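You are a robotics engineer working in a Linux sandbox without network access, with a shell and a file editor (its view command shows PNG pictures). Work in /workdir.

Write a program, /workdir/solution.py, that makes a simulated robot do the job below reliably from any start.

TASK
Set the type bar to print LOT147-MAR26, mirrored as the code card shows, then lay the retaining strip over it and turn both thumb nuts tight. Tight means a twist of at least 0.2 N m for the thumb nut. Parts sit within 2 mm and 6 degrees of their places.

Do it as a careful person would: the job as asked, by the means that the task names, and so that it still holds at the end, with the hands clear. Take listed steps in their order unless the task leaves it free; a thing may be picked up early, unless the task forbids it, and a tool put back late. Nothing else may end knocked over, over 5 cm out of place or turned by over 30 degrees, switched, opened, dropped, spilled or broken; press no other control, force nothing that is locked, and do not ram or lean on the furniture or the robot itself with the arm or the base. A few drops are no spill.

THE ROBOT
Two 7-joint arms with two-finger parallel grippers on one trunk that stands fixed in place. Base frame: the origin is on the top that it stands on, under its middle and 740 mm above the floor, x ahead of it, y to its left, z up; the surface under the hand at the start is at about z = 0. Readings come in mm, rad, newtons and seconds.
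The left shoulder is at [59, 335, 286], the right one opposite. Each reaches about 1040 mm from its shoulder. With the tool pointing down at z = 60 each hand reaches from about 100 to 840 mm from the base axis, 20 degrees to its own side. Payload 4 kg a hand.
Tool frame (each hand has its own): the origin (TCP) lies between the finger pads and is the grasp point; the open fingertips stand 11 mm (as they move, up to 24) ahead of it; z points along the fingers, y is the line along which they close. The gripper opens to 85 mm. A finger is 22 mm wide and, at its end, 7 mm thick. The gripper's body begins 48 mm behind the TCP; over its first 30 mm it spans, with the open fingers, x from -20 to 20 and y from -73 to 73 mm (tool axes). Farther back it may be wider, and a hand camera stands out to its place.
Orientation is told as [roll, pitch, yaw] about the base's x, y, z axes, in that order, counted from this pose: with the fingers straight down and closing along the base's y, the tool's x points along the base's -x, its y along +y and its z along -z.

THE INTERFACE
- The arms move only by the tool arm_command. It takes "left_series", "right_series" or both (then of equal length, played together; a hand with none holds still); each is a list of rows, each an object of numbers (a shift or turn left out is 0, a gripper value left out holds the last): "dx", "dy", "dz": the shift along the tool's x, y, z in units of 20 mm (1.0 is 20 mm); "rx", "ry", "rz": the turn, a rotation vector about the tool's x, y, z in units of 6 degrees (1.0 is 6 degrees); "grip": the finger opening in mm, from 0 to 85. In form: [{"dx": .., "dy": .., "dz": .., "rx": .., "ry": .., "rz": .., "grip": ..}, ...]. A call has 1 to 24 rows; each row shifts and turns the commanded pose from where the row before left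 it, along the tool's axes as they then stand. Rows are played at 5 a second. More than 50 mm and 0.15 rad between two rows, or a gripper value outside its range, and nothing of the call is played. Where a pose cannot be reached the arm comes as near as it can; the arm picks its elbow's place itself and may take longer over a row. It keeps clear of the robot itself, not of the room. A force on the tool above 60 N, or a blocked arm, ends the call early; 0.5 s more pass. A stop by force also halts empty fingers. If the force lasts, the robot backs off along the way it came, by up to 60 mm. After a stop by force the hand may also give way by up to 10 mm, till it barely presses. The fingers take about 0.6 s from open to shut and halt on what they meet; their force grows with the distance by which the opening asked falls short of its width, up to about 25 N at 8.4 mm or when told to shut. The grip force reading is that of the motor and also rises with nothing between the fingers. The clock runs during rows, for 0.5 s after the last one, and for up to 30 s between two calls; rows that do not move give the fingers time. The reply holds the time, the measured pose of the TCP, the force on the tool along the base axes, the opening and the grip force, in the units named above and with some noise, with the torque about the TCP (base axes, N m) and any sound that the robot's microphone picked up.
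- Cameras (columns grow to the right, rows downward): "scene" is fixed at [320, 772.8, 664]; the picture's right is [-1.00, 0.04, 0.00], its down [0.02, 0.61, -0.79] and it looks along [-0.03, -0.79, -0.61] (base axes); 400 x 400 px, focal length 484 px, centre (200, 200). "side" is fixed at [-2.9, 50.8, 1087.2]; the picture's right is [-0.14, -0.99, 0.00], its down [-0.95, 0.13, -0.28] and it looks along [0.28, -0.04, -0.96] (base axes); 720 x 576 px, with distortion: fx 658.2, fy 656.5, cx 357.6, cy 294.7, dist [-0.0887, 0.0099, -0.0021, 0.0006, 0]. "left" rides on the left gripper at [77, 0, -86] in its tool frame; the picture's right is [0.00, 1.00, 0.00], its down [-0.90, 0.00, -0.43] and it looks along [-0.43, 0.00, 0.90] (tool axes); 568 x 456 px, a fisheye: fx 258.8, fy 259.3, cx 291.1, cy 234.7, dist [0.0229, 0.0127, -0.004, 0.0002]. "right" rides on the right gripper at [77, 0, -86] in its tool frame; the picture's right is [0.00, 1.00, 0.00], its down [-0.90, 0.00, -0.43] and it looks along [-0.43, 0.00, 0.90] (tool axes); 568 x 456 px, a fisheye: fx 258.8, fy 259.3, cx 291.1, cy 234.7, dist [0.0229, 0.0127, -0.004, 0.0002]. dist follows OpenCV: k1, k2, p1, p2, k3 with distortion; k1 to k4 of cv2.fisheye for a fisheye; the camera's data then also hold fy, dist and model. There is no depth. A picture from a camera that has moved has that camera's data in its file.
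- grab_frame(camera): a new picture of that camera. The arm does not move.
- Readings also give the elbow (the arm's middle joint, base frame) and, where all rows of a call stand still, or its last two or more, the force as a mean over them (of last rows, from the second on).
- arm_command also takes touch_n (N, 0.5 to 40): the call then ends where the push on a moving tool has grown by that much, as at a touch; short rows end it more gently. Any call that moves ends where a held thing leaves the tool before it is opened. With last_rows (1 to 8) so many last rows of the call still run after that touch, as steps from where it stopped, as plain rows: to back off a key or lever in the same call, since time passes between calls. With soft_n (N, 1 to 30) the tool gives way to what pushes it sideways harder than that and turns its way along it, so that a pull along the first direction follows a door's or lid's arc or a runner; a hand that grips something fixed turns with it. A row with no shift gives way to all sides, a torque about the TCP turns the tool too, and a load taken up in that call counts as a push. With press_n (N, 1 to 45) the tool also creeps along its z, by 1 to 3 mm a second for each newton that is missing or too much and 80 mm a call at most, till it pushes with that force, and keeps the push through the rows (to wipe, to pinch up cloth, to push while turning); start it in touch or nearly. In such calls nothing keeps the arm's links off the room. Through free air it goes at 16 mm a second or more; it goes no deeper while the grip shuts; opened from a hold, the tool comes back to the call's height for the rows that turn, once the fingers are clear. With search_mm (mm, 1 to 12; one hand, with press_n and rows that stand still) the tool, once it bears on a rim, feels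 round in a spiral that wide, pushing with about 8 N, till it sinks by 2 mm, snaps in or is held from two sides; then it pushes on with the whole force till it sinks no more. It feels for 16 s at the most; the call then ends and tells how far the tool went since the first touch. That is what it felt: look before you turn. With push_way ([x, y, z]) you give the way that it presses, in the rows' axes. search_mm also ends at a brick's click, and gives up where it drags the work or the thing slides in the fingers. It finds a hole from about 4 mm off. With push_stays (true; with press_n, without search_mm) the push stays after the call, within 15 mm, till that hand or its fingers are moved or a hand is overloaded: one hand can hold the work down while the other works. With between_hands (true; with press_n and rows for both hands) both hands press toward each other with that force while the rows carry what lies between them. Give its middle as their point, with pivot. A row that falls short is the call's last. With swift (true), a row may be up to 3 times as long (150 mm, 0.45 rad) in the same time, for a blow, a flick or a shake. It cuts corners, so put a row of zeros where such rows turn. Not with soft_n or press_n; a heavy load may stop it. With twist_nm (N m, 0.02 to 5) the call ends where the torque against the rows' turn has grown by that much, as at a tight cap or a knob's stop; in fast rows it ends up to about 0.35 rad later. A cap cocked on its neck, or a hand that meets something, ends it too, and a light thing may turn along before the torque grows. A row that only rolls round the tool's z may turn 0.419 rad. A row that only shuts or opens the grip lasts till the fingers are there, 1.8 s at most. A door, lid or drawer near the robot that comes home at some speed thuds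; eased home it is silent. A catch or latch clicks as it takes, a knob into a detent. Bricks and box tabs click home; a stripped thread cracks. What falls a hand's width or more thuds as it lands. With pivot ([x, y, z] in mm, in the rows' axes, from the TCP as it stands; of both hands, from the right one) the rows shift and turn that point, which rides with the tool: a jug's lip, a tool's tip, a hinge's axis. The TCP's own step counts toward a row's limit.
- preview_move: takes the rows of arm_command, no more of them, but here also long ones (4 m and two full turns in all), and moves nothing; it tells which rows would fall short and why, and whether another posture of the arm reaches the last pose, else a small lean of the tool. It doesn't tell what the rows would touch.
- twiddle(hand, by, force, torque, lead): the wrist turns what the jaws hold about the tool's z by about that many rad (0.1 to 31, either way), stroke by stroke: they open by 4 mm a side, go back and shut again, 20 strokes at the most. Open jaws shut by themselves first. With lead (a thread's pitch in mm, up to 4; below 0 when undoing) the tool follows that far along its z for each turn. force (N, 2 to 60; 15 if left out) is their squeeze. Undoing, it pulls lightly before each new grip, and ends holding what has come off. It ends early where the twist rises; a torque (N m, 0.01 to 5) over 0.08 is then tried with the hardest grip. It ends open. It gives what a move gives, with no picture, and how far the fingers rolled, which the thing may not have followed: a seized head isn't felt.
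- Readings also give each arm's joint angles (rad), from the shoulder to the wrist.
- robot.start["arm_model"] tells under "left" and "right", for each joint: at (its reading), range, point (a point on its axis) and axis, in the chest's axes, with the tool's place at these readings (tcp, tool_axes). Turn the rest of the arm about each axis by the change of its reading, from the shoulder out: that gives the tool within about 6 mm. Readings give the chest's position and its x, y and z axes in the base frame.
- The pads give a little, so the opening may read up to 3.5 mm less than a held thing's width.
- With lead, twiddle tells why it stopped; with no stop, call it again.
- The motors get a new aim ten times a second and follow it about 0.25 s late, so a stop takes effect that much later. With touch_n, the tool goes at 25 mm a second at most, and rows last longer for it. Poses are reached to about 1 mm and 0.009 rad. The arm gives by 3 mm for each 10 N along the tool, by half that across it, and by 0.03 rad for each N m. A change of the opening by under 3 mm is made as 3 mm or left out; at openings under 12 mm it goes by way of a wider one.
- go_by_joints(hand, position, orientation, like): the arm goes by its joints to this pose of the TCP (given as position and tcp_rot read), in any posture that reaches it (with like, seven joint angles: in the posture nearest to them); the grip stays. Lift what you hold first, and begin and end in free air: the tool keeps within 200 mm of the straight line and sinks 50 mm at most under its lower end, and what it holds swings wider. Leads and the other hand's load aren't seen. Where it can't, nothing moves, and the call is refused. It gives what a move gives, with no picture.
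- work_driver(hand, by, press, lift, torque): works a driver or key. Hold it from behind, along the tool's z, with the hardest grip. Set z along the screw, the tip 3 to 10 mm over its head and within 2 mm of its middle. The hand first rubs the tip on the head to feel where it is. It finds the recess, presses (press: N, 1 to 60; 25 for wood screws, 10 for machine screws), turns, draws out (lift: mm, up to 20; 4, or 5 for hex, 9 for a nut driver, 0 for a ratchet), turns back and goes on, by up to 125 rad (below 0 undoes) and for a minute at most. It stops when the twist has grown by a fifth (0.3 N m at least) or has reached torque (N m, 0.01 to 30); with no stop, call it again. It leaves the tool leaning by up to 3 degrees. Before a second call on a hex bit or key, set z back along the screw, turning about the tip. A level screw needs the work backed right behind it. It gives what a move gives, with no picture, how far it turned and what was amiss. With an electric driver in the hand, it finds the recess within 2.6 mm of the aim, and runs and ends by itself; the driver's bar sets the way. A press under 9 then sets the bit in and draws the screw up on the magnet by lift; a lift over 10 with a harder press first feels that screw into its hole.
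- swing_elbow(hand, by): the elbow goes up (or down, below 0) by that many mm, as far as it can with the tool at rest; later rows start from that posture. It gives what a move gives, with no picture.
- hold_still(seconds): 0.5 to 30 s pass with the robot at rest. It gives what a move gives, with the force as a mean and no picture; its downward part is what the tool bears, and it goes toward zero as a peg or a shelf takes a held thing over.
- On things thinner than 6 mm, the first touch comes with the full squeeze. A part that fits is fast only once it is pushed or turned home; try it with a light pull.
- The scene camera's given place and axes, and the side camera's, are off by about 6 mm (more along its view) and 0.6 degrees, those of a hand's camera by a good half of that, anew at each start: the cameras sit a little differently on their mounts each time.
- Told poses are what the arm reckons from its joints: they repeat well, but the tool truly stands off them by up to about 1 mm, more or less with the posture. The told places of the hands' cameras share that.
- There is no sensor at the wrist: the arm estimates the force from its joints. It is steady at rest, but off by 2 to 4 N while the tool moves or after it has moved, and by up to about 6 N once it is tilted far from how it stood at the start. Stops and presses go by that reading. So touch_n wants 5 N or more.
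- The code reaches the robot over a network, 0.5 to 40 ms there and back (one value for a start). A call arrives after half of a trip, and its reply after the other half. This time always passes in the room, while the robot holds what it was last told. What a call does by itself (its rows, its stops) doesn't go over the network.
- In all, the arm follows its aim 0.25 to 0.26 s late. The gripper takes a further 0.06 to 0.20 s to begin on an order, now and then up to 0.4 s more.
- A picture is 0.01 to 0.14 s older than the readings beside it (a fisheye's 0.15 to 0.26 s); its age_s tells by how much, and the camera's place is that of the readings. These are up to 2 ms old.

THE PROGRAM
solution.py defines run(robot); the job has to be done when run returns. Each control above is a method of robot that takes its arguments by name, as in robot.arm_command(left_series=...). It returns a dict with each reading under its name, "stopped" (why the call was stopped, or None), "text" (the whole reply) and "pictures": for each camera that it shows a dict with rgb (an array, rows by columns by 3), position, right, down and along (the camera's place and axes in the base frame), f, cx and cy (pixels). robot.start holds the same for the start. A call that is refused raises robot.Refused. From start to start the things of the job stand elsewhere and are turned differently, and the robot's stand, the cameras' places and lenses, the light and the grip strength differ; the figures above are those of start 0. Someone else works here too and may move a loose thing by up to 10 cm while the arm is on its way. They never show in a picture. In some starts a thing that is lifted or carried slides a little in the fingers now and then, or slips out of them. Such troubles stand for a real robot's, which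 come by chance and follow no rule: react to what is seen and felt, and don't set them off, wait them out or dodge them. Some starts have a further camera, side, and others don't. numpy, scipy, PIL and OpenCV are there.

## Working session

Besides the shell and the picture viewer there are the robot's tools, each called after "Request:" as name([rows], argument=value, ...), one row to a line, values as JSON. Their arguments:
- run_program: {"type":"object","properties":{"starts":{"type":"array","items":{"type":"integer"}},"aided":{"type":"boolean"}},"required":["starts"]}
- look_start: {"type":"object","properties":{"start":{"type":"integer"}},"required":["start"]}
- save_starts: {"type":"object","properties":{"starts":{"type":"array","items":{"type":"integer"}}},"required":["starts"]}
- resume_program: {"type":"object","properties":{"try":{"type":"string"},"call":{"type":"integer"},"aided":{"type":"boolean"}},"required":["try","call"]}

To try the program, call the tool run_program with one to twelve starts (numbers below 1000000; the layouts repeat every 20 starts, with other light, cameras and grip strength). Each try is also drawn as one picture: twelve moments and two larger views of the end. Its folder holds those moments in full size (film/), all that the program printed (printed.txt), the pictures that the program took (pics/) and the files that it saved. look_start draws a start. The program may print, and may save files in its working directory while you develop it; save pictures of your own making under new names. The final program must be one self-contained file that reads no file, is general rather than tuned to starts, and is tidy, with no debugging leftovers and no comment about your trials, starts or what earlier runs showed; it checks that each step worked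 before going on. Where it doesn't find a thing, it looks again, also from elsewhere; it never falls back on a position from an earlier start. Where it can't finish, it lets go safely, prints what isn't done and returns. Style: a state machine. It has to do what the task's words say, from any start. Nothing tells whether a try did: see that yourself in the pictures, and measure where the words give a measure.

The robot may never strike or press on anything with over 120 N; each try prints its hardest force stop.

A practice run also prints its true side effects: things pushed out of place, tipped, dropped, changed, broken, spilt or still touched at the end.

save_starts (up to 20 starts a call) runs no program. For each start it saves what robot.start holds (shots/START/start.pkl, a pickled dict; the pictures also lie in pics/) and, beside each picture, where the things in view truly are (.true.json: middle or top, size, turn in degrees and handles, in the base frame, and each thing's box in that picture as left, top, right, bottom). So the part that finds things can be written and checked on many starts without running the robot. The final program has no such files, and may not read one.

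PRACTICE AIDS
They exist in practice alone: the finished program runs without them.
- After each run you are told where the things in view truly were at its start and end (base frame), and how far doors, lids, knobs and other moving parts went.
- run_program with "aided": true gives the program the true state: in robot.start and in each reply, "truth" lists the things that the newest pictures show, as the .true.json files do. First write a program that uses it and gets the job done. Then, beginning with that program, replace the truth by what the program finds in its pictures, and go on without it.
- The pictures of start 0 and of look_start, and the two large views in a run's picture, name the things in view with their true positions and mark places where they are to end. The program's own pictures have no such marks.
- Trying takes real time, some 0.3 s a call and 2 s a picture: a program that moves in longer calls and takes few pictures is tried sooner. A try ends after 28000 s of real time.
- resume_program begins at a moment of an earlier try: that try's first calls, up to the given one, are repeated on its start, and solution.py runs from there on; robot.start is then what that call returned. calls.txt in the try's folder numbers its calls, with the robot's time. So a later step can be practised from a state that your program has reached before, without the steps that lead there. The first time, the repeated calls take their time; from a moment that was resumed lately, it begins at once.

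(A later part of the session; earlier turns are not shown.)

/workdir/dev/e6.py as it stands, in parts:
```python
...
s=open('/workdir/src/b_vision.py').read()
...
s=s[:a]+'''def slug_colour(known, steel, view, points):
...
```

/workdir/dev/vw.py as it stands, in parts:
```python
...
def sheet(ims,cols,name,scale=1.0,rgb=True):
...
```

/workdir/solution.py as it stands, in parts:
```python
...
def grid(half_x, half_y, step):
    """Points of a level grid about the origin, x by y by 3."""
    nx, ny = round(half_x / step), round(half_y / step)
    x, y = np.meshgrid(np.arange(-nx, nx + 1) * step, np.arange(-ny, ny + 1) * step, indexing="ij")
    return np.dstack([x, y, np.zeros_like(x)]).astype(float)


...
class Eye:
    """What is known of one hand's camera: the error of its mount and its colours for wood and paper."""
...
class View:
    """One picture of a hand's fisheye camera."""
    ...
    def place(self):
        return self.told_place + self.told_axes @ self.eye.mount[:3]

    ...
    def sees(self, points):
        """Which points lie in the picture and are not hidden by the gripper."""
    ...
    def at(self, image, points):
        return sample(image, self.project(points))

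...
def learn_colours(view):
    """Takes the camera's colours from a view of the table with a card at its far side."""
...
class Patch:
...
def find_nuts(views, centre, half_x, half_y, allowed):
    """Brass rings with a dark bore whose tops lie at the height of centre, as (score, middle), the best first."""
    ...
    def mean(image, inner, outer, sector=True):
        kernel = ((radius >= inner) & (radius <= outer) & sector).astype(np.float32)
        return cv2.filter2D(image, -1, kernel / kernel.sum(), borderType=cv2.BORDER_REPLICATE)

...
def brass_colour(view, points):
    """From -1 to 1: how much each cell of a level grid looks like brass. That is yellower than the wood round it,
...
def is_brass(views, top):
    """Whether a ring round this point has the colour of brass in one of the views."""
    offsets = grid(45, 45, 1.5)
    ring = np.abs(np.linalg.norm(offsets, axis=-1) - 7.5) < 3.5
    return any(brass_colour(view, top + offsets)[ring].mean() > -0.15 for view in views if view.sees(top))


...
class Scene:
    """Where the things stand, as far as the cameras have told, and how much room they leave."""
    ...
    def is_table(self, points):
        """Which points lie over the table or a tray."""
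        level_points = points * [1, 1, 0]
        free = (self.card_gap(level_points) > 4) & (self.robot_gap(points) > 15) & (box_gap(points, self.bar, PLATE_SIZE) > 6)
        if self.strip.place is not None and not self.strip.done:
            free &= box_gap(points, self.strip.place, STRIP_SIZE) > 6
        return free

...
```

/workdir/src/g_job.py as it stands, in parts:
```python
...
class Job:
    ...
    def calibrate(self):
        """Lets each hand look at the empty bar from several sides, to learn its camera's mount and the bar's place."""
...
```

```bash
cd /workdir && grep -n "class Scene" -A150 solution.py | sed -n 1,175p
```

```text
1199:class Scene:
1200-    """Where the things stand, as far as the cameras have told, and how much room they leave."""
1201-
1202-    def __init__(self, arms):
1203-        self.arms = arms
1204-        self.slugs = {sign: Slug(sign) for sign in FONT}
1205-        self.strip, self.nuts = Strip(), [Nut(1), Nut(-1)]
1206-        self.steps = [self.slugs[sign] for sign in CODE] + [self.strip] + self.nuts
1207-        self.bar, self.rest, self.trays = None, None, []
1208-        self.specks, self.lumps, self.failed_grasps, self.is_bar_searched = [], [], [], False
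1209-        self.card_y = self.card_x = np.zeros(1)
1210-
1211-    def survey(self, views):
1212-        """Takes the places of everything that is not yet put in from views of the whole table."""
1213-        table = grid(*TABLE_HALF, CELL) + TABLE_MIDDLE
1214-        if all(arm.bar is None for arm in self.arms):
1215-            self.bar = self.find_bar(views, table + 18 * UP)
1216-        if self.bar is None:
1217-            raise Trouble("the type bar is not in sight")
1218-        if not self.strip.done:
1219-            strip = find_strip(views, table + (REST_TOP + STRIP_THICK) * UP)
1220-            self.strip.place = strip and Place(strip.p + REST_TOP * UP, strip.yaw)
1221-            self.rest = self.rest or self.strip.place
1222-        self.find_cards(views, table)
1223-        self.find_specks(views, table + 28 * UP)
1224-        self.find_trays(views)
1225-        self.find_waiting_nuts(views)
1226-        self.is_bar_searched = False
1227-
1228-    @staticmethod
1229-    def find_bar(views, table):
1230-        """The bar is a grey patch of its size with the table's wood all round it."""
1231-        tone, seen = mosaic(views, table, "tone")
1232-        grey = morph(seen & (tone > 0.55) & (tone < 1.7), cv2.MORPH_CLOSE, 1)
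1233-        for blob in blobs(morph(grey, cv2.MORPH_OPEN, 7), 1500):
1234-            place, size = long_box(table[blob])
1235-            is_wood = (seen & (tone < 0.45))[np.abs(box_gap(table, place, size) - 20) < 8]
1236-            if abs(size[0] - PLATE_SIZE[0]) < 40 and abs(size[1] - PLATE_SIZE[1]) < 25 and is_wood.mean() > 0.75:
1237-                return place
1238-        return None
1239-
1240-    def find_cards(self, views, table):
1241-        """Finds the line at the table's far side where the standing cards begin. Other things may stand beside them."""
1242-        tone, seen = mosaic(views, table, "tone")
1243-        pale = seen & (tone > 0.55) & (table[..., 0] > self.bar.p[0] + 100)
1244-        if self.strip.place is not None:
1245-            pale &= box_gap(table, self.strip.place, STRIP_SIZE) > 10
1246-        large = morph(morph(pale, cv2.MORPH_CLOSE, 3), cv2.MORPH_OPEN, 8)
1247-        front = np.where(large, table[..., 0], table[-1, 0, 0] - 60).min(axis=0)
1248-        for beside in (slice(None, np.argmax(large.any(axis=0)) + 30), slice(-np.argmax(large.any(axis=0)[::-1]) - 30, None)):
1249-            front[beside] = front[beside].min()
1250-        self.card_y = table[0, :, 1]
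1251-        self.card_x = ndimage.grey_erosion(front, structure=-0.3 * CELL * np.abs(np.arange(-12, 13)))
1252-
1253-    def find_specks(self, views, table):
1254-        """Notes the small pale things on the table, which have to be read from close by."""
1255-        tone, seen = mosaic(views, table, "tone")
1256-        ground = cv2.medianBlur(np.clip(50 * tone + 128, 0, 255).astype(np.uint8), 25) / 50 - 128 / 50
1257-        pale = (tone > np.maximum(ground + 0.45, 0.2)) & (tone < 1.7) & self.is_table(table) & morph(seen, cv2.MORPH_ERODE, 8)
1258-        specks = [table[blob].mean(axis=0) for blob in blobs(morph(pale, cv2.MORPH_OPEN, 1), 14) if blob.sum() < 500]
1259-        self.specks, self.lumps = [speck for speck in specks if self.card_gap(speck * [1, 1, 0]) > 20], []
1260-        for slug in self.slugs.values():
1261-            slug.place = slug.place if slug.done else None
1262-
1263-    def find_trays(self, views):
1264-        """Fits a tray round each group of specks, and forgets the specks that are far from trays and bar."""
1265-        if not self.trays and len(self.specks) > 1:
1266-            specks, labels = np.array(self.specks), fclusterdata(self.specks, 68, "distance")
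1267-            self.trays = [long_box(specks[labels == label])[0] for label in set(labels) if np.sum(labels == label) > 3]
1268-        for index, tray in enumerate(self.trays):
1269-            view = min(views, key=lambda view: apart(view.place, tray.p))
1270-            self.trays[index] = best_place(view, -np.minimum(view.tone, 0.1), TRAY_EDGES, tray, 20, (0.0,), np.arange(-9.0, 9.1, 1.5))
1271-        if self.trays:
1272-            self.specks = [speck for speck in self.specks if self.tray_gap(speck) < 120 or box_gap(speck, self.bar, PLATE_SIZE) < 220]
1273-
1274-    def find_waiting_nuts(self, views):
1275-        """Takes the clear rings for nuts, and where those are too few, other patches of brass."""
1276-        waiting, middle = [nut for nut in self.nuts if not nut.done], TABLE_MIDDLE + NUT_HIGH * UP
1277-        rings = find_nuts(views, middle, *TABLE_HALF, self.is_table)
1278-        found = [point for score, point in rings if score > 0.4 and is_brass(views, point)]
1279-        if len(found) < len(waiting):
1280-            points = grid(*TABLE_HALF, 1.5) + middle
1281-            brass = np.any([brass_colour(view, points) > 0.6 for view in views], axis=0)
1282-            patches = [points[blob].mean(axis=0) for blob in blobs(morph(brass & self.is_table(points), cv2.MORPH_OPEN, 2), 40)]
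1283-            found += [patch for patch in patches if all(apart(patch, other) > 20 for other in found)]
1284-        found = sorted(found[:len(waiting)], key=lambda point: point[1])
1285-        for nut in reversed(waiting):
1286-            nut.place = Place(found.pop() - NUT_HIGH * UP, self.bar.yaw) if found else None
1287-
1288-    def tray_gap(self, point):
1289-        return min((box_gap(point, tray, TRAY_SIZE) for tray in self.trays), default=math.inf)
1290-
1291-    def read_slugs(self, view, centre):
1292-        """Notes the places of the slugs that stand round a point at the height of their faces, and gives them."""
1293-        read = []
1294-        for _, sign, face in find_faces(view, centre, 120, self.is_table):
1295-            slug = self.slugs[sign]
1296-            if not slug.done and slug not in read:
1297-                slug.place = slug.stand_under(face, self.bar.yaw)
1298-                self.specks = [speck for speck in self.specks if apart(speck, face.p) > 18]
1299-                self.lumps = [lump for lump in self.lumps if apart(lump, face.p) > 18]
1300-                read.append(slug)
1301-        return read
1302-
1303-    def lump_colour(self, view, points):
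1304-        """Marks what looks like a slug and is none of those that have been read."""
1305-        known = [solid for slug in self.slugs.values() if slug.place is not None for solid in slug.place.point(SLUG_SOLIDS)]
1306-        return slug_colour(known, self.bar.point([block(PLATE_SIZE, 0.0, PLATE_TOP), block(BAR_SIZE, 0.0, BAR_TOP)]), view, points)
1307-
1308-    def find_lumps(self, view, centre):
1309-        """Notes what looks like a slug round a point and has shown no sign."""
1310-        points = grid(120, 120, 1.0) + np.r_[centre[:2], 20.0]
1311-        pale = (self.lump_colour(view, points) > 0.7) & self.is_table(points)
1312-        for blob in blobs(morph(pale, cv2.MORPH_OPEN, 4), 150):
1313-            lump = points[blob].mean(axis=0)
1314-            is_new = all(apart(lump, other) > 20 for other in self.specks + self.lumps)
1315-            if is_new and blob.sum() < 2000 and self.card_gap(view.at_height(lump, 0.0)) > 20:
1316-                self.lumps.append(lump)
1317-
1318-    def patches_on_bar(self, views, colour):
1319-        """The middles of the patches of that colour on the bar and beside it, the clearest first, without known nuts."""
1320-        found, points = [], grid(200, 200, 1.0) + self.bar.p + 45 * UP
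1321-        for view in views:
1322-            is_near = (box_gap(points, self.bar, PLATE_SIZE) < 20) & (np.linalg.norm((points - view.place)[..., :2], axis=-1) < 110)
1323-            score = cv2.GaussianBlur(np.maximum(colour(view, points), 0), (0, 0), 5) * is_near
1324-            found += [(score[cell], points[cell]) for cell in peaks(score, 0.45, 25)]
1325-        known, patches = [nut.place.p for nut in self.nuts if nut.place is not None], []
1326-        for _, point in sorted(found, key=lambda pair: -pair[0]):
1327-            if all(apart(point, other) > 22 for other in known + patches):
1328-                patches.append(point)
1329-        return patches
1330-
1331-    def robot_gap(self, points):
1332-        columns = MAST_COLUMNS + [(arm.shoulder[:2], ARM_RADIUS, np.inf) for arm in self.arms]
1333-        return np.min([np.maximum(np.linalg.norm(points[..., :2] - middle, axis=-1) - radius, points[..., 2] - top)
1334-                       for middle, radius, top in columns], axis=0)
1335-
1336-    def card_gap(self, points):
1337-        face = np.interp(points[..., 1], self.card_y, self.card_x) + CARD_LEAN * np.minimum(points[..., 2], CARD_HIGH)
1338-        return np.maximum(face - points[..., 0], points[..., 2] - CARD_HIGH)
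1339-
1340-    def is_table(self, points):
1341-        """Which points lie over the table or a tray."""
1342-        level_points = points * [1, 1, 0]
1343-        free = (self.card_gap(level_points) > 4) & (self.robot_gap(points) > 15) & (box_gap(points, self.bar, PLATE_SIZE) > 6)
1344-        if self.strip.place is not None and not self.strip.done:
1345-            free &= box_gap(points, self.strip.place, STRIP_SIZE) > 6
1346-        return free
1347-
1348-    def tall_gap(self, points, arm):
1349-        """The distance of points from the cards and from the rest of the robot, with its other hand parked."""
```

```bash
cd /workdir && python - <<'EOF'
import cv2,numpy as np
d='runs/052_start324/pics/'
ims=[cv2.imread(d+n) for n in ('006_right.png','009_right.png','013_left.png','015_left.png')]
cv2.imwrite('v/s324.png',np.vstack([np.hstack(ims[:2]),np.hstack(ims[2:])]))
EOF
sed -n 200,300p solution.py; sed -n 500,533p solution.py; ls runs/052_start324/pics | grep png | tail -130 | head -40 | tr '\n' ' '
```

```text
        self.wood, self.paper = -0.45, 0.0


class View:
    """One picture of a hand's fisheye camera."""

    def __init__(self, picture, eye, tcp, tool, opening):
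        self.eye, self.tcp, self.tool, self.opening = eye, tcp, tool, opening
        rgb = np.asarray(picture["rgb"], np.float32)[..., :3]
        self.light, self.red, self.blue = rgb.mean(axis=2), rgb[..., 0], rgb[..., 2]
        self.log_light = np.log(self.light + 15)
        self.colour = np.log(cv2.GaussianBlur(rgb, (0, 0), 0.6) + 6)
        self.blueness = self.colour[..., 2] - self.colour[..., 0]
        u, _, v = np.linalg.svd(np.array([picture["right"], picture["down"], picture["along"]], float).T)
        self.told_axes, self.told_place = u @ v, tcp + tool @ CAMERA_AT
        self.focal = np.array([picture["f"], picture.get("fy", picture["f"])], float)
        self.centre = np.array([picture["cx"], picture["cy"]], float)
        self.lens = np.array(picture["dist"][:4], float)

    @property
    def tone(self):
        """Blueness on a scale with the table's wood at 0 and white paper at 1."""
        return (self.blueness - np.float32(self.eye.wood)) / np.float32(self.eye.paper - self.eye.wood)

    @property
    def place(self):
        return self.told_place + self.told_axes @ self.eye.mount[:3]

    def in_camera(self, points, mount=None):
        mount = self.eye.mount if mount is None else mount
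        return ((points - self.told_place) @ self.told_axes - mount[:3]) @ Rotation.from_rotvec(mount[3:]).as_matrix()

    def project(self, points, mount=None):
        q = self.in_camera(points, mount)
        off = np.hypot(q[..., 0], q[..., 1]) + 1e-9
        angle = np.arctan2(off, q[..., 2])
        a2, k = angle ** 2, self.lens
        bent = angle * (1 + a2 * (k[0] + a2 * (k[1] + a2 * (k[2] + a2 * k[3]))))
        return q[..., :2] * (bent / off)[..., None] * self.focal + self.centre

    def sees(self, points):
        """Which points lie in the picture and are not hidden by the gripper."""
        q, pixels = self.in_camera(points), self.project(points)
        seen = q[..., 2] > 0.5 * np.linalg.norm(q, axis=-1)
        seen &= np.all((pixels > 4) & (pixels < np.array(self.light.shape[::-1]) - 5), axis=-1)
        origin, ray = (self.place - self.tcp) @ self.tool, (points - self.place) @ self.tool
        tip, half = tip_ahead(self.opening), self.opening / 2
        for x, front in ((20.0, -10.0), (12.0, tip + 2), (-12.0, tip + 2)):
            part = (x - origin[0]) / np.minimum(ray[..., 0], -1e-6)
            y, z = np.abs(origin[1] + part * ray[..., 1]), origin[2] + part * ray[..., 2]
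            finger = (z < front) & (y > half - 1) & (y < half + 12 + 0.8 * (tip - z))
            seen &= ~((part < 1) & (finger | (z < -45)))
        return seen

    def at(self, image, points):
        return sample(image, self.project(points))

    def at_height(self, point, height):
        """The point of that height on the line of sight through a point."""
        ray = point - self.place
        return self.place + ray * ((height - self.place[2]) / ray[..., 2])[..., None]


def mosaic(views, points, channel):
    """A channel at these points, each from the view that looks at it most steeply, and which points were seen."""
    values, best = None, np.zeros(points.shape[:-1])
    for view in views:
        ray = view.place - points
        steep = np.where(view.sees(points), ray[..., 2] / np.linalg.norm(ray, axis=-1), 0.0)
        seen = view.at(getattr(view, channel), points)
        values = np.zeros_like(seen) if values is None else values
        better = steep > best
        values[better], best[better] = seen[better], steep[better]
    return values, best > 0


def disc(radius):
    return cv2.getStructuringElement(cv2.MORPH_ELLIPSE, (2 * radius + 1, 2 * radius + 1))


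def morph(mask, operation, radius):
    return cv2.morphologyEx(mask.astype(np.uint8), operation, disc(radius)).astype(bool)


def blobs(mask, least):
    """The connected parts of a mask with at least that many cells, the largest first."""
    labels, count = ndimage.label(mask)
    sizes = np.bincount(labels.ravel(), minlength=count + 1)[1:]
    return [labels == i + 1 for i in np.argsort(-sizes) if sizes[i] >= least]


def peaks(score, least, spacing):
    """The cells of a score's local maxima, the highest first."""
    cells = np.argwhere((score >= ndimage.maximum_filter(score, spacing)) & (score > least))
    return sorted(map(tuple, cells), key=lambda cell: -score[cell])


def long_box(points):
    """The place and size of the least rectangle round level points, its x axis toward the robot's right."""
    (x, y), (a, b), yaw = cv2.minAreaRect(points[:, :2].astype(np.float32))
    if a < b:
    return sorted(faces, key=lambda face: -face[0])


def find_nuts(views, centre, half_x, half_y, allowed):
    """Brass rings with a dark bore whose tops lie at the height of centre, as (score, middle), the best first."""
    step = 1.5
    points = grid(half_x, half_y, step) + centre
    offsets = grid(24, 24, step)
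    radius, bearing = np.hypot(offsets[..., 0], offsets[..., 1]), np.arctan2(offsets[..., 1], offsets[..., 0])

    def mean(image, inner, outer, sector=True):
        kernel = ((radius >= inner) & (radius <= outer) & sector).astype(np.float32)
        return cv2.filter2D(image, -1, kernel / kernel.sum(), borderType=cv2.BORDER_REPLICATE)

    found = []
    for view in views:
        colour, tone = view.at(view.colour, points), view.at(view.tone, points)
        light = colour[..., :2].mean(axis=2)
        brass = np.dstack([1.5 * light, colour[..., 1] - colour[..., 2]])
        rims = []
        for middle in np.arange(8) * math.pi / 4:
            sector = np.cos(bearing - middle) > 0.9
            rims.append(np.linalg.norm(mean(brass, 6, 11, sector) - mean(brass, 16, 21, sector), axis=2))
        rim = np.sort(rims, axis=0)[1:4].mean(axis=0)
        bore = np.min([mean(light, 5, 10, np.cos(bearing - middle) > 0.7) for middle in np.arange(4) * math.pi / 2], axis=0)
        score = np.sqrt(np.maximum(bore - mean(light, 0, 2.2), 0) * rim) * (mean(tone, 5, 11) < 0.25)
        score *= morph(view.sees(points), cv2.MORPH_ERODE, 7) & allowed(points)
        found += [(score[cell], points[cell]) for cell in peaks(score, 0.22, 15)]
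    nuts = []
    for score, point in sorted(found, key=lambda nut: -nut[0]):
        if all(apart(point, other) > 20 for _, other in nuts):
            nuts.append((score, point))
    return nuts

419_left.png 422_left.png 425_right.png 427_right.png 431_right.png 433_right.png 436_left.png 438_left.png 441_left.png 444_right.png 446_right.png 450_right.png 452_right.png 455_left.png 457_left.png 460_left.png 463_right.png 465_right.png 469_right.png 471_right.png 474_left.png 476_left.png 479_left.png 482_right.png 484_right.png 488_right.png 490_right.png 493_left.png 495_left.png 497_left.png 501_right.png 503_right.png 507_right.png 509_right.png 512_left.png 514_left.png 516_left.png 520_right.png 522_right.png 526_right.png 
```

View /workdir/v/s324.png

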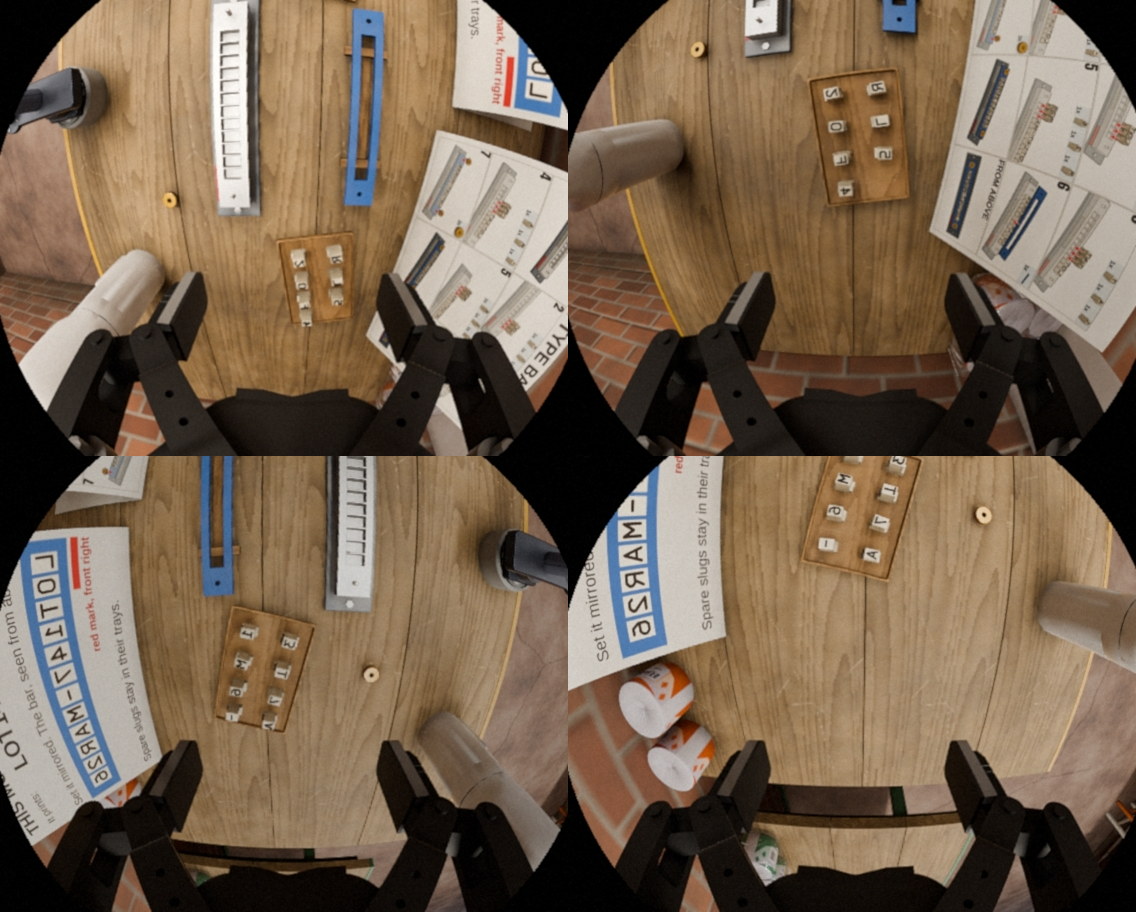

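```bash
cd /workdir && cat runs/052_start324/pics/013_left.json; echo; grep -n "def learn_colours" -A22 solution.py; grep -n "^class Nut" -A95 solution.py; ls dev/t5*.py dev/t6*.py | xargs grep -l "find_waiting_nuts\|find_nuts"; cat dev/vw.py | head -50
```

```text
{"position": [348.7, 68.3, 375.6], "right": [-1.0, -0.0068, 0.0033], "down": [-0.0048, 0.9034, 0.4288], "along": [-0.0059, 0.4288, -0.9034], "f": 258.8, "cx": 291.1, "cy": 234.7, "fy": 259.3, "dist": [0.0229, 0.0127, -0.004, 0.0002], "model": "fisheye", "age_s": 0.175}
305:def learn_colours(view):
306-    """Takes the camera's colours from a view of the table with a card at its far side."""
307-    points = grid(250, 300, 4) + [view.place[0] + 60, view.place[1], 0]
308-    values = view.at(view.blueness, points)[view.sees(points) & (view.at(view.light, points) > 45)]
309-    levels = np.arange(-1.4, 0.8, 0.01)
310-    counts = ndimage.gaussian_filter1d(np.histogram(values, np.r_[levels, 0.8] - 0.005)[0].astype(float), 3)
311-    wood = levels[np.argmax(counts * (levels < np.percentile(values, 45)))]
312-    view.eye.wood = wood
313-    tops = counts * (counts >= ndimage.maximum_filter1d(counts, 11)) * (np.abs(levels - wood - 0.55) < 0.3)
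314-    view.eye.paper = levels[np.argmax(tops)] if tops.any() else wood + 0.45
315-
316-
317-def find_edges(image, pixels, window):
318-    """Finds the falling edge next to each row of pixels: a point on it, its normal and its contrast per pixel."""
319-    tangent = pixels[:, -1] - pixels[:, 0]
320-    normal = tangent[:, ::-1] * [-1, 1] / (np.linalg.norm(tangent, axis=1, keepdims=True) + 1e-9)
321-    offsets = np.arange(-window - 1, window + 1.01, 0.25)
322-    profile = sample(image, pixels[:, :, None] + normal[:, None, None] * offsets[:, None]).mean(axis=1)
323-    fall = -4 * ndimage.gaussian_filter1d(profile, 2.0, axis=1, order=1, mode="nearest")
324-    tops = np.where(fall >= ndimage.maximum_filter1d(fall, 3, axis=1), fall, 0) * (np.abs(offsets) <= window)
325-    top = np.argmax(tops * np.exp(-0.5 * (offsets / (0.6 * window)) ** 2), axis=1).clip(1, len(offsets) - 2)
326-    rows = np.arange(len(pixels))
327-    before, peak, after = fall[rows, top - 1], fall[rows, top], fall[rows, top + 1]
1056:class Nut(Part):
1057-    size, high = (NUT_WIDE, NUT_WIDE), NUT_HIGH
1058-    tip_height, finger_room, seat_doubt, play = 2.5, 18.0, 1.4, 2.5
1059-    rim, seat, release_room, swing = STUD_TOP, STUD_TOP - 2.0, 7.0, 70.0
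1060-
1061-    def __init__(self, end):
1062-        super().__init__()
1063-        self.end, self.name = end, "right thumb nut" if end > 0 else "left thumb nut"
1064-
1065-    def grasps(self, arm):
1066-        return [self.grasp(arm, turn, 0.0, NUT_WIDE) for turn in np.arange(0.0, 360.0, 30.0)]
1067-
1068-    def other_grasps(self, arm):
1069-        return [self.grasp(arm, turn, tilt, NUT_WIDE) for turn in np.arange(0.0, 360.0, 45.0) for tilt in (0.0, -15.0, 15.0, -30.0, 30.0)]
1070-
1071-    def targets(self, grasp):
1072-        bar = grasp.arm.bar
1073-        first_stroke = bar.yaw + self.swing / 2 + grasp.place.yaw - grasp.pose.yaw
1074-        return [Place(bar.point([self.end * STUD_X, 0.0, self.seat]), first_stroke + turn) for turn in (0.0, 180.0)]
1075-
1076-    def sight(self, view, scene):
1077-        top = self.place.p + NUT_HIGH * UP
1078-        found = find_nuts([view], top, 120, 120, scene.is_table)
1079-        found = [point for score, point in found if score > max(0.45, 0.65 * found[0][0])]
1080-        if found:
1081-            self.place = Place(min(found, key=lambda point: apart(point, top)) - NUT_HIGH * UP, scene.bar.yaw)
1082-        return bool(found)
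1083-
1084-    def measure(self, first, second, floors):
1085-        sighted, near = self.find_near(first, self.place), self.find_near(second, self.place, 4.0)
1086-        if sighted is None or near is None:
1087-            return None
1088-        top = triangulate(first, sighted.p + NUT_HIGH * UP, second, near.p + NUT_HIGH * UP)
1089-        height = level(top[2] - NUT_HIGH, floors)
1090-        return Place(first.at_height(sighted.p + NUT_HIGH * UP, height + NUT_HIGH) - NUT_HIGH * UP, near.yaw)
1091-
1092-    def find_near(self, view, place, reach=3.0):
1093-        top, darkness = find_bore(view, place.p + NUT_HIGH * UP, reach)
1094-        return Place(top - NUT_HIGH * UP, place.yaw) if darkness > 0.2 else None
1095-
1096-    def find_in_hand(self, view, place):
1097-        return self.find_near(view, place, 5.0)
1098-
1099-    def is_upside_down(self, views):
1100-        return np.mean([unevenness(view, self.place.p + NUT_HIGH * UP) for view in views]) > 0.038
1101-
1102-    def sits_at(self, view, place):
1103-        """Whether brass hides the blue strip all round the stud."""
1104-        ring = np.concatenate([Place(place.p, turn).point([[6.0, 0.0, 9.0], [9.0, 0.0, 9.0]]) for turn in range(0, 360, 15)])
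1105-        return np.mean(view.at(view.tone, ring) < 0.6) > 0.85
1106-
1107-
1108-@dataclass(frozen=True, eq=False)
1109-class Posture:
1110-    """A way to lie. The part's convex solids are spun about its axis and leaned over by the first of leans; the
1111-    further leans lead back to upright, each with the fingers on that width and that far clear of the table."""
1112-    kind: str
1113-    upright: tuple
1114-    spin: float
1115-    leans: tuple
1116-    width: float = 0.0
1117-    clear: float = 0.0
1118-
1119-    @property
1120-    def leaned(self):
1121-        return np.array(self.upright) @ (about_y(self.leans[0]) @ about_z(self.spin)).T
1122-
1123-    @property
1124-    def origin(self):
1125-        """Where the upright part's own origin lies, from the middle of the underside."""
1126-        low, high = self.leaned.min(axis=(0, 1)), self.leaned.max(axis=(0, 1))
1127-        return -np.r_[(low + high)[:2] / 2, low[2]]
1128-
1129-    @property
1130-    def solids(self):
1131-        return self.leaned + self.origin
1132-
1133-
1134-SLUG_SOLIDS = (block((SLUG_THICK, SLUG_FOOT), 0.0, SLUG_LEDGE), block((SLUG_THICK, SLUG_HEAD), SLUG_LEDGE, SLUG_HIGH))
1135-EDGE_LEAN = 90 + math.degrees(math.atan2((SLUG_FOOT - SLUG_HEAD) / 2, SLUG_HIGH - SLUG_LEDGE))
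1136-SLUG_POSTURES = [Posture("slug", SLUG_SOLIDS, 0.0, (0.0,)),
1137-                 Posture("slug", SLUG_SOLIDS, 0.0, (90.0, 0.0), SLUG_HEAD, SLUG_LEDGE + 1.5),
1138-                 Posture("slug", SLUG_SOLIDS, 90.0, (EDGE_LEAN, 0.0), SLUG_THICK, 8.0),
1139-                 Posture("slug", SLUG_SOLIDS, 90.0, (180.0, EDGE_LEAN, 0.0), SLUG_THICK, 8.0)]
1140-NUT_SOLIDS = (drum(NUT_COLLAR[0], 0.0, NUT_COLLAR[1]), drum(NUT_WIDE, NUT_COLLAR[1], NUT_HIGH))
1141-NUT_UPSIDE_DOWN, NUT_ON_EDGE, NUT_UPRIGHT = [Posture("thumb nut", NUT_SOLIDS, 0.0, leans, NUT_WIDE, 1.5)
1142-                                             for leans in ((180.0, 90.0, 0.0), (90.0, 0.0), (0.0,))]
1143-
1144-
1145-class Fallen(Part):
1146-    """A slug or nut that has to be brought to a free spot and stood up there."""
1147-    finger_room = 13.0
1148-
1149-    def __init__(self, posture, place):
1150-        super().__init__()
1151-        self.posture, self.place, self.name = posture, place, f"fallen {posture.kind}"
dev/t5.py
dev/t62.py
import pickle,cv2,numpy as np,sys
def load(run,i): return pickle.load(open(f'/workdir/runs/{run}/snap_{i:03d}.pkl','rb'))
def sheet(ims,cols,name,scale=1.0,rgb=True):
    ims=[cv2.resize(i,None,fx=scale,fy=scale,interpolation=cv2.INTER_CUBIC) if scale!=1 else i for i in ims]
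    ims=[np.dstack([i]*3) if i.ndim==2 else i for i in ims]
    h=max(i.shape[0] for i in ims); w=max(i.shape[1] for i in ims)
    rows=(len(ims)+cols-1)//cols
    out=np.zeros((rows*(h+2),cols*(w+2),3),np.uint8)
    for k,i in enumerate(ims):
        r,c=divmod(k,cols); out[r*(h+2):r*(h+2)+i.shape[0],c*(w+2):c*(w+2)+i.shape[1]]=np.clip(i,0,255)
    cv2.imwrite('/workdir/v/'+name,out[...,::-1] if rgb else out)
```

```bash
cd /workdir && cat > dev/t70.py <<'EOF'
import sys,json,glob,os,re,importlib.util
import numpy as np,cv2
spec=importlib.util.spec_from_file_location('S',os.environ.get('SOL','/workdir/solution.py')); S=importlib.util.module_from_spec(spec); sys.modules['S']=S; spec.loader.exec_module(S)
CAM=np.array([[0,1,0],[-0.9,0,-0.43],[-0.43,0,0.9]],float).T
u,_,v=np.linalg.svd(CAM); CAM=u@v
def view(path,eye,opening=85.):
    j=json.load(open(path[:-4]+'.json')); j['rgb']=cv2.imread(path)[...,::-1]
    u,_,v=np.linalg.svd(np.array([j['right'],j['down'],j['along']],float).T); tool=u@v@CAM.T
    tcp=np.array(j['position'])-tool@S.CAMERA_AT
    return S.View(j,eye,tcp,tool,opening)
def load(run):
    d=f'/workdir/runs/{run}/pics/'
    eyes={h:S.Eye() for h in('left','right')}
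    for h in eyes: S.learn_colours(view(d+f'000_{h}.png',eyes[h]))
    names=sorted(n for n in os.listdir(d) if re.match(r'\d+_(left|right).png',n) and not n.startswith('000'))
    return d,eyes,names
class A:
    def __init__(s,side): s.shoulder=np.array([59.,335*side,286]); s.bar=None; s.side=side
def survey(d,eyes,names):
    views=[view(d+n,eyes[n[4:-4]]) for n in names]
    sc=S.Scene([A(1),A(-1)]); sc.survey(views)
    return sc,views
if __name__=='__main__':
    d,eyes,names=load(sys.argv[1])
    print({h:(round(e.wood,2),round(e.paper,2)) for h,e in eyes.items()})
    sc,views=survey(d,eyes,names[:4])
    print([n.place and n.place.p.round() for n in sc.nuts])
    middle=S.TABLE_MIDDLE+S.NUT_HIGH*S.UP
    for score,p in S.find_nuts(views,middle,*S.TABLE_HALF,sc.is_table): print(round(score,2),p.round(),S.is_brass(views,p))
    for p in json.loads(sys.argv[2]):
        top=np.array([*p,12.])
        offs=S.grid(45,45,1.5); ring=np.abs(np.linalg.norm(offs,axis=-1)-7.5)<3.5
        for v in views:
            if v.sees(top):
                print(p,'tone',v.at(v.tone,top+offs)[ring].mean().round(2),'brass',S.brass_colour(v,top+offs)[ring].mean().round(2),'table',sc.is_table(top),
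                  [(round(s,2),q.round()) for s,q in S.find_nuts([v],top,40,40,sc.is_table)],np.exp(v.at(v.colour,top+offs)[ring].mean(0)).round()-6,np.exp(np.median(v.at(v.colour,top+offs)[~ring],axis=0)).round()-6)
EOF
PYTHONDONTWRITEBYTECODE=1 python dev/t70.py 052_start324 "[[221,210],[152,-187]]"
```

```text
{'left': (np.float64(-0.52), np.float64(-0.08)), 'right': (np.float64(-0.48), np.float64(-0.1))}
[None, array([ 154., -183.,    0.])]
0.67 [ 170. -195.   12.] False
0.5 [ 154. -183.   12.] True
0.4 [ 373. -417.   12.] False
0.35 [236. 216.  12.] False
0.33 [ 372. -286.   12.] False
0.33 [ 426. -282.   12.] False
0.29 [ 428. -340.   12.] False
0.29 [ 386. -441.   12.] False
0.29 [372. 196.  12.] False
0.27 [394. 280.  12.] False
0.26 [ 378. -333.   12.] False
0.25 [ 384. -375.   12.] False
0.23 [420. 171.  12.] False
0.22 [ 403. -250.   12.] False
[221, 210] tone 0.35 brass -0.06 table True [(np.float32(0.29), array([234., 201.,  12.]))] [184. 159. 125.] [149. 122.  90.]
[221, 210] tone 0.4 brass 0.04 table True [(np.float32(0.36), array([236., 218.,  12.]))] [220. 191. 154.] [169. 139. 103.]
[152, -187] tone -0.79 brass 0.62 table True [(np.float32(0.5), array([ 154., -182.,   12.]))] [204. 160.  90.] [184. 150. 108.]
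[152, -187] tone -0.34 brass -0.07 table True [(np.float32(0.67), array([ 170., -194.,   12.]))] [183. 148.  97.] [160. 129.  92.]
```

```bash
cd /workdir && cat > dev/t71.py <<'EOF'
import sys; sys.path.insert(0,'/workdir/dev')
from t70 import *
d,eyes,names=load(sys.argv[1])
sc,views=survey(d,eyes,names[:4])
for group in (names[4:8],names[8:12]):
    h=group[0][4:-4]; vs=[view(d+n,eyes[h],60.) for n in group]
    mount,place,share=S.calibrate(vs[2:]+vs[:2],sc.bar); eyes[h].mount=mount; sc.bar=place
    print(group,np.round(mount*[1,1,1,57.3,57.3,57.3],2),place.p.round(1),share)
for a in sc.arms: a.bar=sc.bar
late=[n for n in names if int(n[:3])>=425]
tiles=[]
for group in [names[:4]]+[late[k:k+4] for k in (0,7,14)]:
    views=[view(d+n,eyes[n[4:-4]]) for n in group]
    print(group)
    for p in json.loads(sys.argv[2]):
        top=np.array([*p,12.])
        offs=S.grid(45,45,1.5); ring=np.abs(np.linalg.norm(offs,axis=-1)-7.5)<3.5
        for v in views:
            if v.sees(top):
                print('  ',p,'tone',v.at(v.tone,top+offs)[ring].mean().round(2),'brass',S.brass_colour(v,top+offs)[ring].mean().round(2),
                  [(round(float(s),2),q.round()[:2].tolist()) for s,q in S.find_nuts([v],top,40,40,sc.is_table)],np.exp(v.at(v.colour,top+offs)[ring].mean(0)).round()-6,np.exp(np.median(v.at(v.colour,top+offs)[~ring],axis=0)).round()-6)
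                tiles.append(np.exp(v.at(v.colour,top+S.grid(30,30,0.4)))-6)
from vw import sheet
sheet(tiles,8,'s324b.png')
EOF
PYTHONDONTWRITEBYTECODE=1 python dev/t71.py 052_start324 "[[221,210],[152,-187]]"
```

```text
['018_left.png', '020_left.png', '022_left.png', '025_left.png'] [ 1.23 -1.88  3.54  0.32  0.01 -0.05] [265.5 -50.3   0. ] 0.928030303030303
['029_right.png', '032_right.png', '034_right.png', '037_right.png'] [-0.67  1.61 -0.58 -0.19  0.05 -0.41] [265.2 -50.9   0. ] 0.9589552238805971
['006_right.png', '009_right.png', '013_left.png', '015_left.png']
   [221, 210] tone 0.4 brass -0.05 [(0.3, [234.0, 196.0])] [191. 166. 133.] [149. 122.  90.]
   [221, 210] tone 0.35 brass -0.03 [(0.34, [236.0, 216.0])] [213. 184. 146.] [169. 139. 103.]
   [152, -187] tone -0.73 brass 0.77 [(0.51, [152.0, -187.0])] [222. 175. 101.] [184. 149. 108.]
   [152, -187] tone -0.18 brass 0.05 [(0.66, [168.0, -198.0])] [210. 173. 118.] [159. 128.  92.]
['425_right.png', '427_right.png', '431_right.png', '433_right.png']
   [152, -187] tone -0.55 brass 0.63 [(0.91, [152.0, -187.0])] [239. 192. 117.] [178. 142. 100.]
   [152, -187] tone -1.15 brass 0.97 [(0.55, [152.0, -187.0])] [200. 155.  76.] [160. 127.  87.]
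   [152, -187] tone -0.19 brass 0.06 [(0.64, [168.0, -198.0])] [210. 173. 118.] [158. 127.  91.]
['444_right.png', '446_right.png', '450_right.png', '452_right.png']
   [152, -187] tone -0.56 brass 0.63 [(0.95, [152.0, -187.0])] [203. 163.  99.] [150. 120.  84.]
   [152, -187] tone -0.98 brass 1.0 [(0.56, [152.0, -187.0])] [202. 158.  83.] [160. 127.  88.]
   [152, -187] tone -0.05 brass -0.0 [(0.68, [167.0, -199.0])] [211. 175. 126.] [158. 128.  92.]
['463_right.png', '465_right.png', '469_right.png', '471_right.png']
   [152, -187] tone -0.57 brass 0.64 [(0.92, [152.0, -187.0])] [199. 159.  96.] [147. 117.  82.]
   [152, -187] tone -1.5 brass 0.99 [(0.54, [152.0, -187.0])] [190. 145.  63.] [156. 123.  84.]
   [152, -187] tone -0.3 brass 0.15 [(0.59, [167.0, -196.0])] [212. 173. 114.] [161. 130.  92.]
```

View /workdir/v/s324b.png

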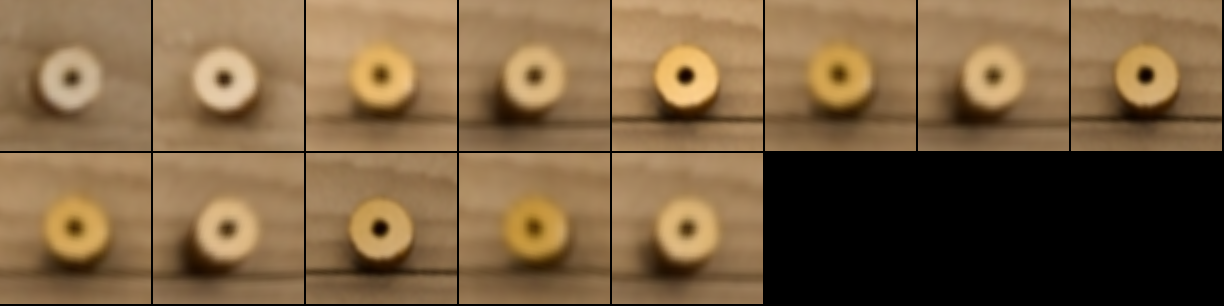

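```bash
cd /workdir; ls; cmp solution.py final_v2.py && echo same; cat mk.sh; wc -l src/*.py; grep -n "def \|^class " src/b_vision.py
```

```text
dev
final_v1.py
final_v2.py
mk.sh
pics
runs
shots
solution.py
src
src_bak1
src_bak2
src_bak3
src_bak4
start0
v
same
#!/bin/bash
cd /workdir
if [ "$1" = final ]; then cat src/[a-y]_*.py > solution.py; else cat src/[a-y]_*.py dev/hook.py $1 > solution.py; fi
mkdir -p /tmp/chk; cd /tmp/chk; PYTHONDONTWRITEBYTECODE=1 PYTHONPATH=$PYTHONPATH:/workdir python -c "import solution" && wc -l /workdir/solution.py; date
   182 src/a_head.py
   453 src/b_vision.py
   226 src/c_arm.py
   328 src/d_parts.py
   204 src/e_scene.py
   172 src/f_plan.py
   405 src/g_job.py
  1970 total
5:def sample(image, pixels):
13:class Eye:
16:    def __init__(self):
21:class View:
24:    def __init__(self, picture, eye, tcp, tool, opening):
38:    def tone(self):
43:    def place(self):
46:    def in_camera(self, points, mount=None):
50:    def project(self, points, mount=None):
58:    def sees(self, points):
72:    def at(self, image, points):
75:    def at_height(self, point, height):
81:def mosaic(views, points, channel):
94:def disc(radius):
98:def morph(mask, operation, radius):
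102:def blobs(mask, least):
109:def peaks(score, least, spacing):
115:def long_box(points):
123:def learn_colours(view):
135:def find_edges(image, pixels, window):
150:def fit_edges(images, project, usable, start, doubt, contrast, windows):
159:        def misses(x):
162:        def residuals(x):
170:def best_place(view, image, edges, guess, reach, heights, turns=(0.0,)):
195:def calibrate(views, bar):
204:    def project_each(x):
208:    def project_all(x):
225:def fit_bar(view, bar, filled):
229:    def placed(x):
237:def glyph_ink(sign, points, blur):
248:class Patch:
251:    def __init__(self, half_x, half_y, step, blur):
257:    def pattern(self, values):
265:def fit_glyph(view, sign, face):
267:    def moved(x):
270:    def residuals(x):
280:def read_face(view, point, reach=4, signs=tuple(FONT), turns=tuple(range(0, 360, 10))):
296:def looks_like_face(view, sign, face):
305:def find_faces(view, centre, reach, allowed):
321:def find_nuts(views, centre, half_x, half_y, allowed):
328:    def mean(image, inner, outer, sector=True):
353:def find_bore(view, top, reach=2.0):
363:def unevenness(view, top):
371:def silhouette(view, solids, middle, half):
380:def slug_colour(known, steel, view, points):
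393:def brass_colour(view, points):
396:    def over_ground(values):
409:def is_brass(views, top):
416:def fit_silhouette(views, colour, shapes, middle, turns, reach):
431:def find_strip(views, near):
441:def fit_strip(views, strip, doubt, reach, heights=(0.0,)):
447:    def placed(x):
```

```bash
cd /workdir; cat dev/t70.py; echo ------; cat dev/t71.py; ls dev | tail -30; ls -d */ 
```

```text
import sys,json,glob,os,re,importlib.util
import numpy as np,cv2
spec=importlib.util.spec_from_file_location('S',os.environ.get('SOL','/workdir/solution.py')); S=importlib.util.module_from_spec(spec); sys.modules['S']=S; spec.loader.exec_module(S)
CAM=np.array([[0,1,0],[-0.9,0,-0.43],[-0.43,0,0.9]],float).T
u,_,v=np.linalg.svd(CAM); CAM=u@v
def view(path,eye,opening=85.):
    j=json.load(open(path[:-4]+'.json')); j['rgb']=cv2.imread(path)[...,::-1]
    u,_,v=np.linalg.svd(np.array([j['right'],j['down'],j['along']],float).T); tool=u@v@CAM.T
    tcp=np.array(j['position'])-tool@S.CAMERA_AT
    return S.View(j,eye,tcp,tool,opening)
def load(run):
    d=f'/workdir/runs/{run}/pics/'
    eyes={h:S.Eye() for h in('left','right')}
    for h in eyes: S.learn_colours(view(d+f'000_{h}.png',eyes[h]))
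    names=sorted(n for n in os.listdir(d) if re.match(r'\d+_(left|right).png',n) and not n.startswith('000'))
    return d,eyes,names
class A:
    def __init__(s,side): s.shoulder=np.array([59.,335*side,286]); s.bar=None; s.side=side
def survey(d,eyes,names):
    views=[view(d+n,eyes[n[4:-4]]) for n in names]
    sc=S.Scene([A(1),A(-1)]); sc.survey(views)
    return sc,views
if __name__=='__main__':
    d,eyes,names=load(sys.argv[1])
    print({h:(round(e.wood,2),round(e.paper,2)) for h,e in eyes.items()})
    sc,views=survey(d,eyes,names[:4])
    print([n.place and n.place.p.round() for n in sc.nuts])
    middle=S.TABLE_MIDDLE+S.NUT_HIGH*S.UP
    for score,p in S.find_nuts(views,middle,*S.TABLE_HALF,sc.is_table): print(round(score,2),p.round(),S.is_brass(views,p))
    for p in json.loads(sys.argv[2]):
        top=np.array([*p,12.])
        offs=S.grid(45,45,1.5); ring=np.abs(np.linalg.norm(offs,axis=-1)-7.5)<3.5
        for v in views:
            if v.sees(top):
                print(p,'tone',v.at(v.tone,top+offs)[ring].mean().round(2),'brass',S.brass_colour(v,top+offs)[ring].mean().round(2),'table',sc.is_table(top),
                  [(round(s,2),q.round()) for s,q in S.find_nuts([v],top,40,40,sc.is_table)],np.exp(v.at(v.colour,top+offs)[ring].mean(0)).round()-6,np.exp(np.median(v.at(v.colour,top+offs)[~ring],axis=0)).round()-6)
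------
import sys; sys.path.insert(0,'/workdir/dev')
from t70 import *
d,eyes,names=load(sys.argv[1])
sc,views=survey(d,eyes,names[:4])
for group in (names[4:8],names[8:12]):
    h=group[0][4:-4]; vs=[view(d+n,eyes[h],60.) for n in group]
    mount,place,share=S.calibrate(vs[2:]+vs[:2],sc.bar); eyes[h].mount=mount; sc.bar=place
    print(group,np.round(mount*[1,1,1,57.3,57.3,57.3],2),place.p.round(1),share)
for a in sc.arms: a.bar=sc.bar
late=[n for n in names if int(n[:3])>=425]
tiles=[]
for group in [names[:4]]+[late[k:k+4] for k in (0,7,14)]:
    views=[view(d+n,eyes[n[4:-4]]) for n in group]
    print(group)
    for p in json.loads(sys.argv[2]):
        top=np.array([*p,12.])
        offs=S.grid(45,45,1.5); ring=np.abs(np.linalg.norm(offs,axis=-1)-7.5)<3.5
        for v in views:
            if v.sees(top):
                print('  ',p,'tone',v.at(v.tone,top+offs)[ring].mean().round(2),'brass',S.brass_colour(v,top+offs)[ring].mean().round(2),
                  [(round(float(s),2),q.round()[:2].tolist()) for s,q in S.find_nuts([v],top,40,40,sc.is_table)],np.exp(v.at(v.colour,top+offs)[ring].mean(0)).round()-6,np.exp(np.median(v.at(v.colour,top+offs)[~ring],axis=0)).round()-6)
                tiles.append(np.exp(v.at(v.colour,top+S.grid(30,30,0.4)))-6)
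from vw import sheet
sheet(tiles,8,'s324b.png')
t45.py
t46.py
t47.py
t5.py
t50.py
t51.py
t52.py
t53.py
t54.py
t55.py
t56.py
t57.py
t58.py
t59.py
t6.py
t60.py
t61.out
t61.py
t62.py
t63.py
t64.py
t7.py
t70.py
t71.py
t8.py
t9.py
tfall.py
tplan.py
vw.py
x004.npy
dev/
pics/
runs/
shots/
src/
src_bak1/
src_bak2/
src_bak3/
src_bak4/
start0/
v/
```

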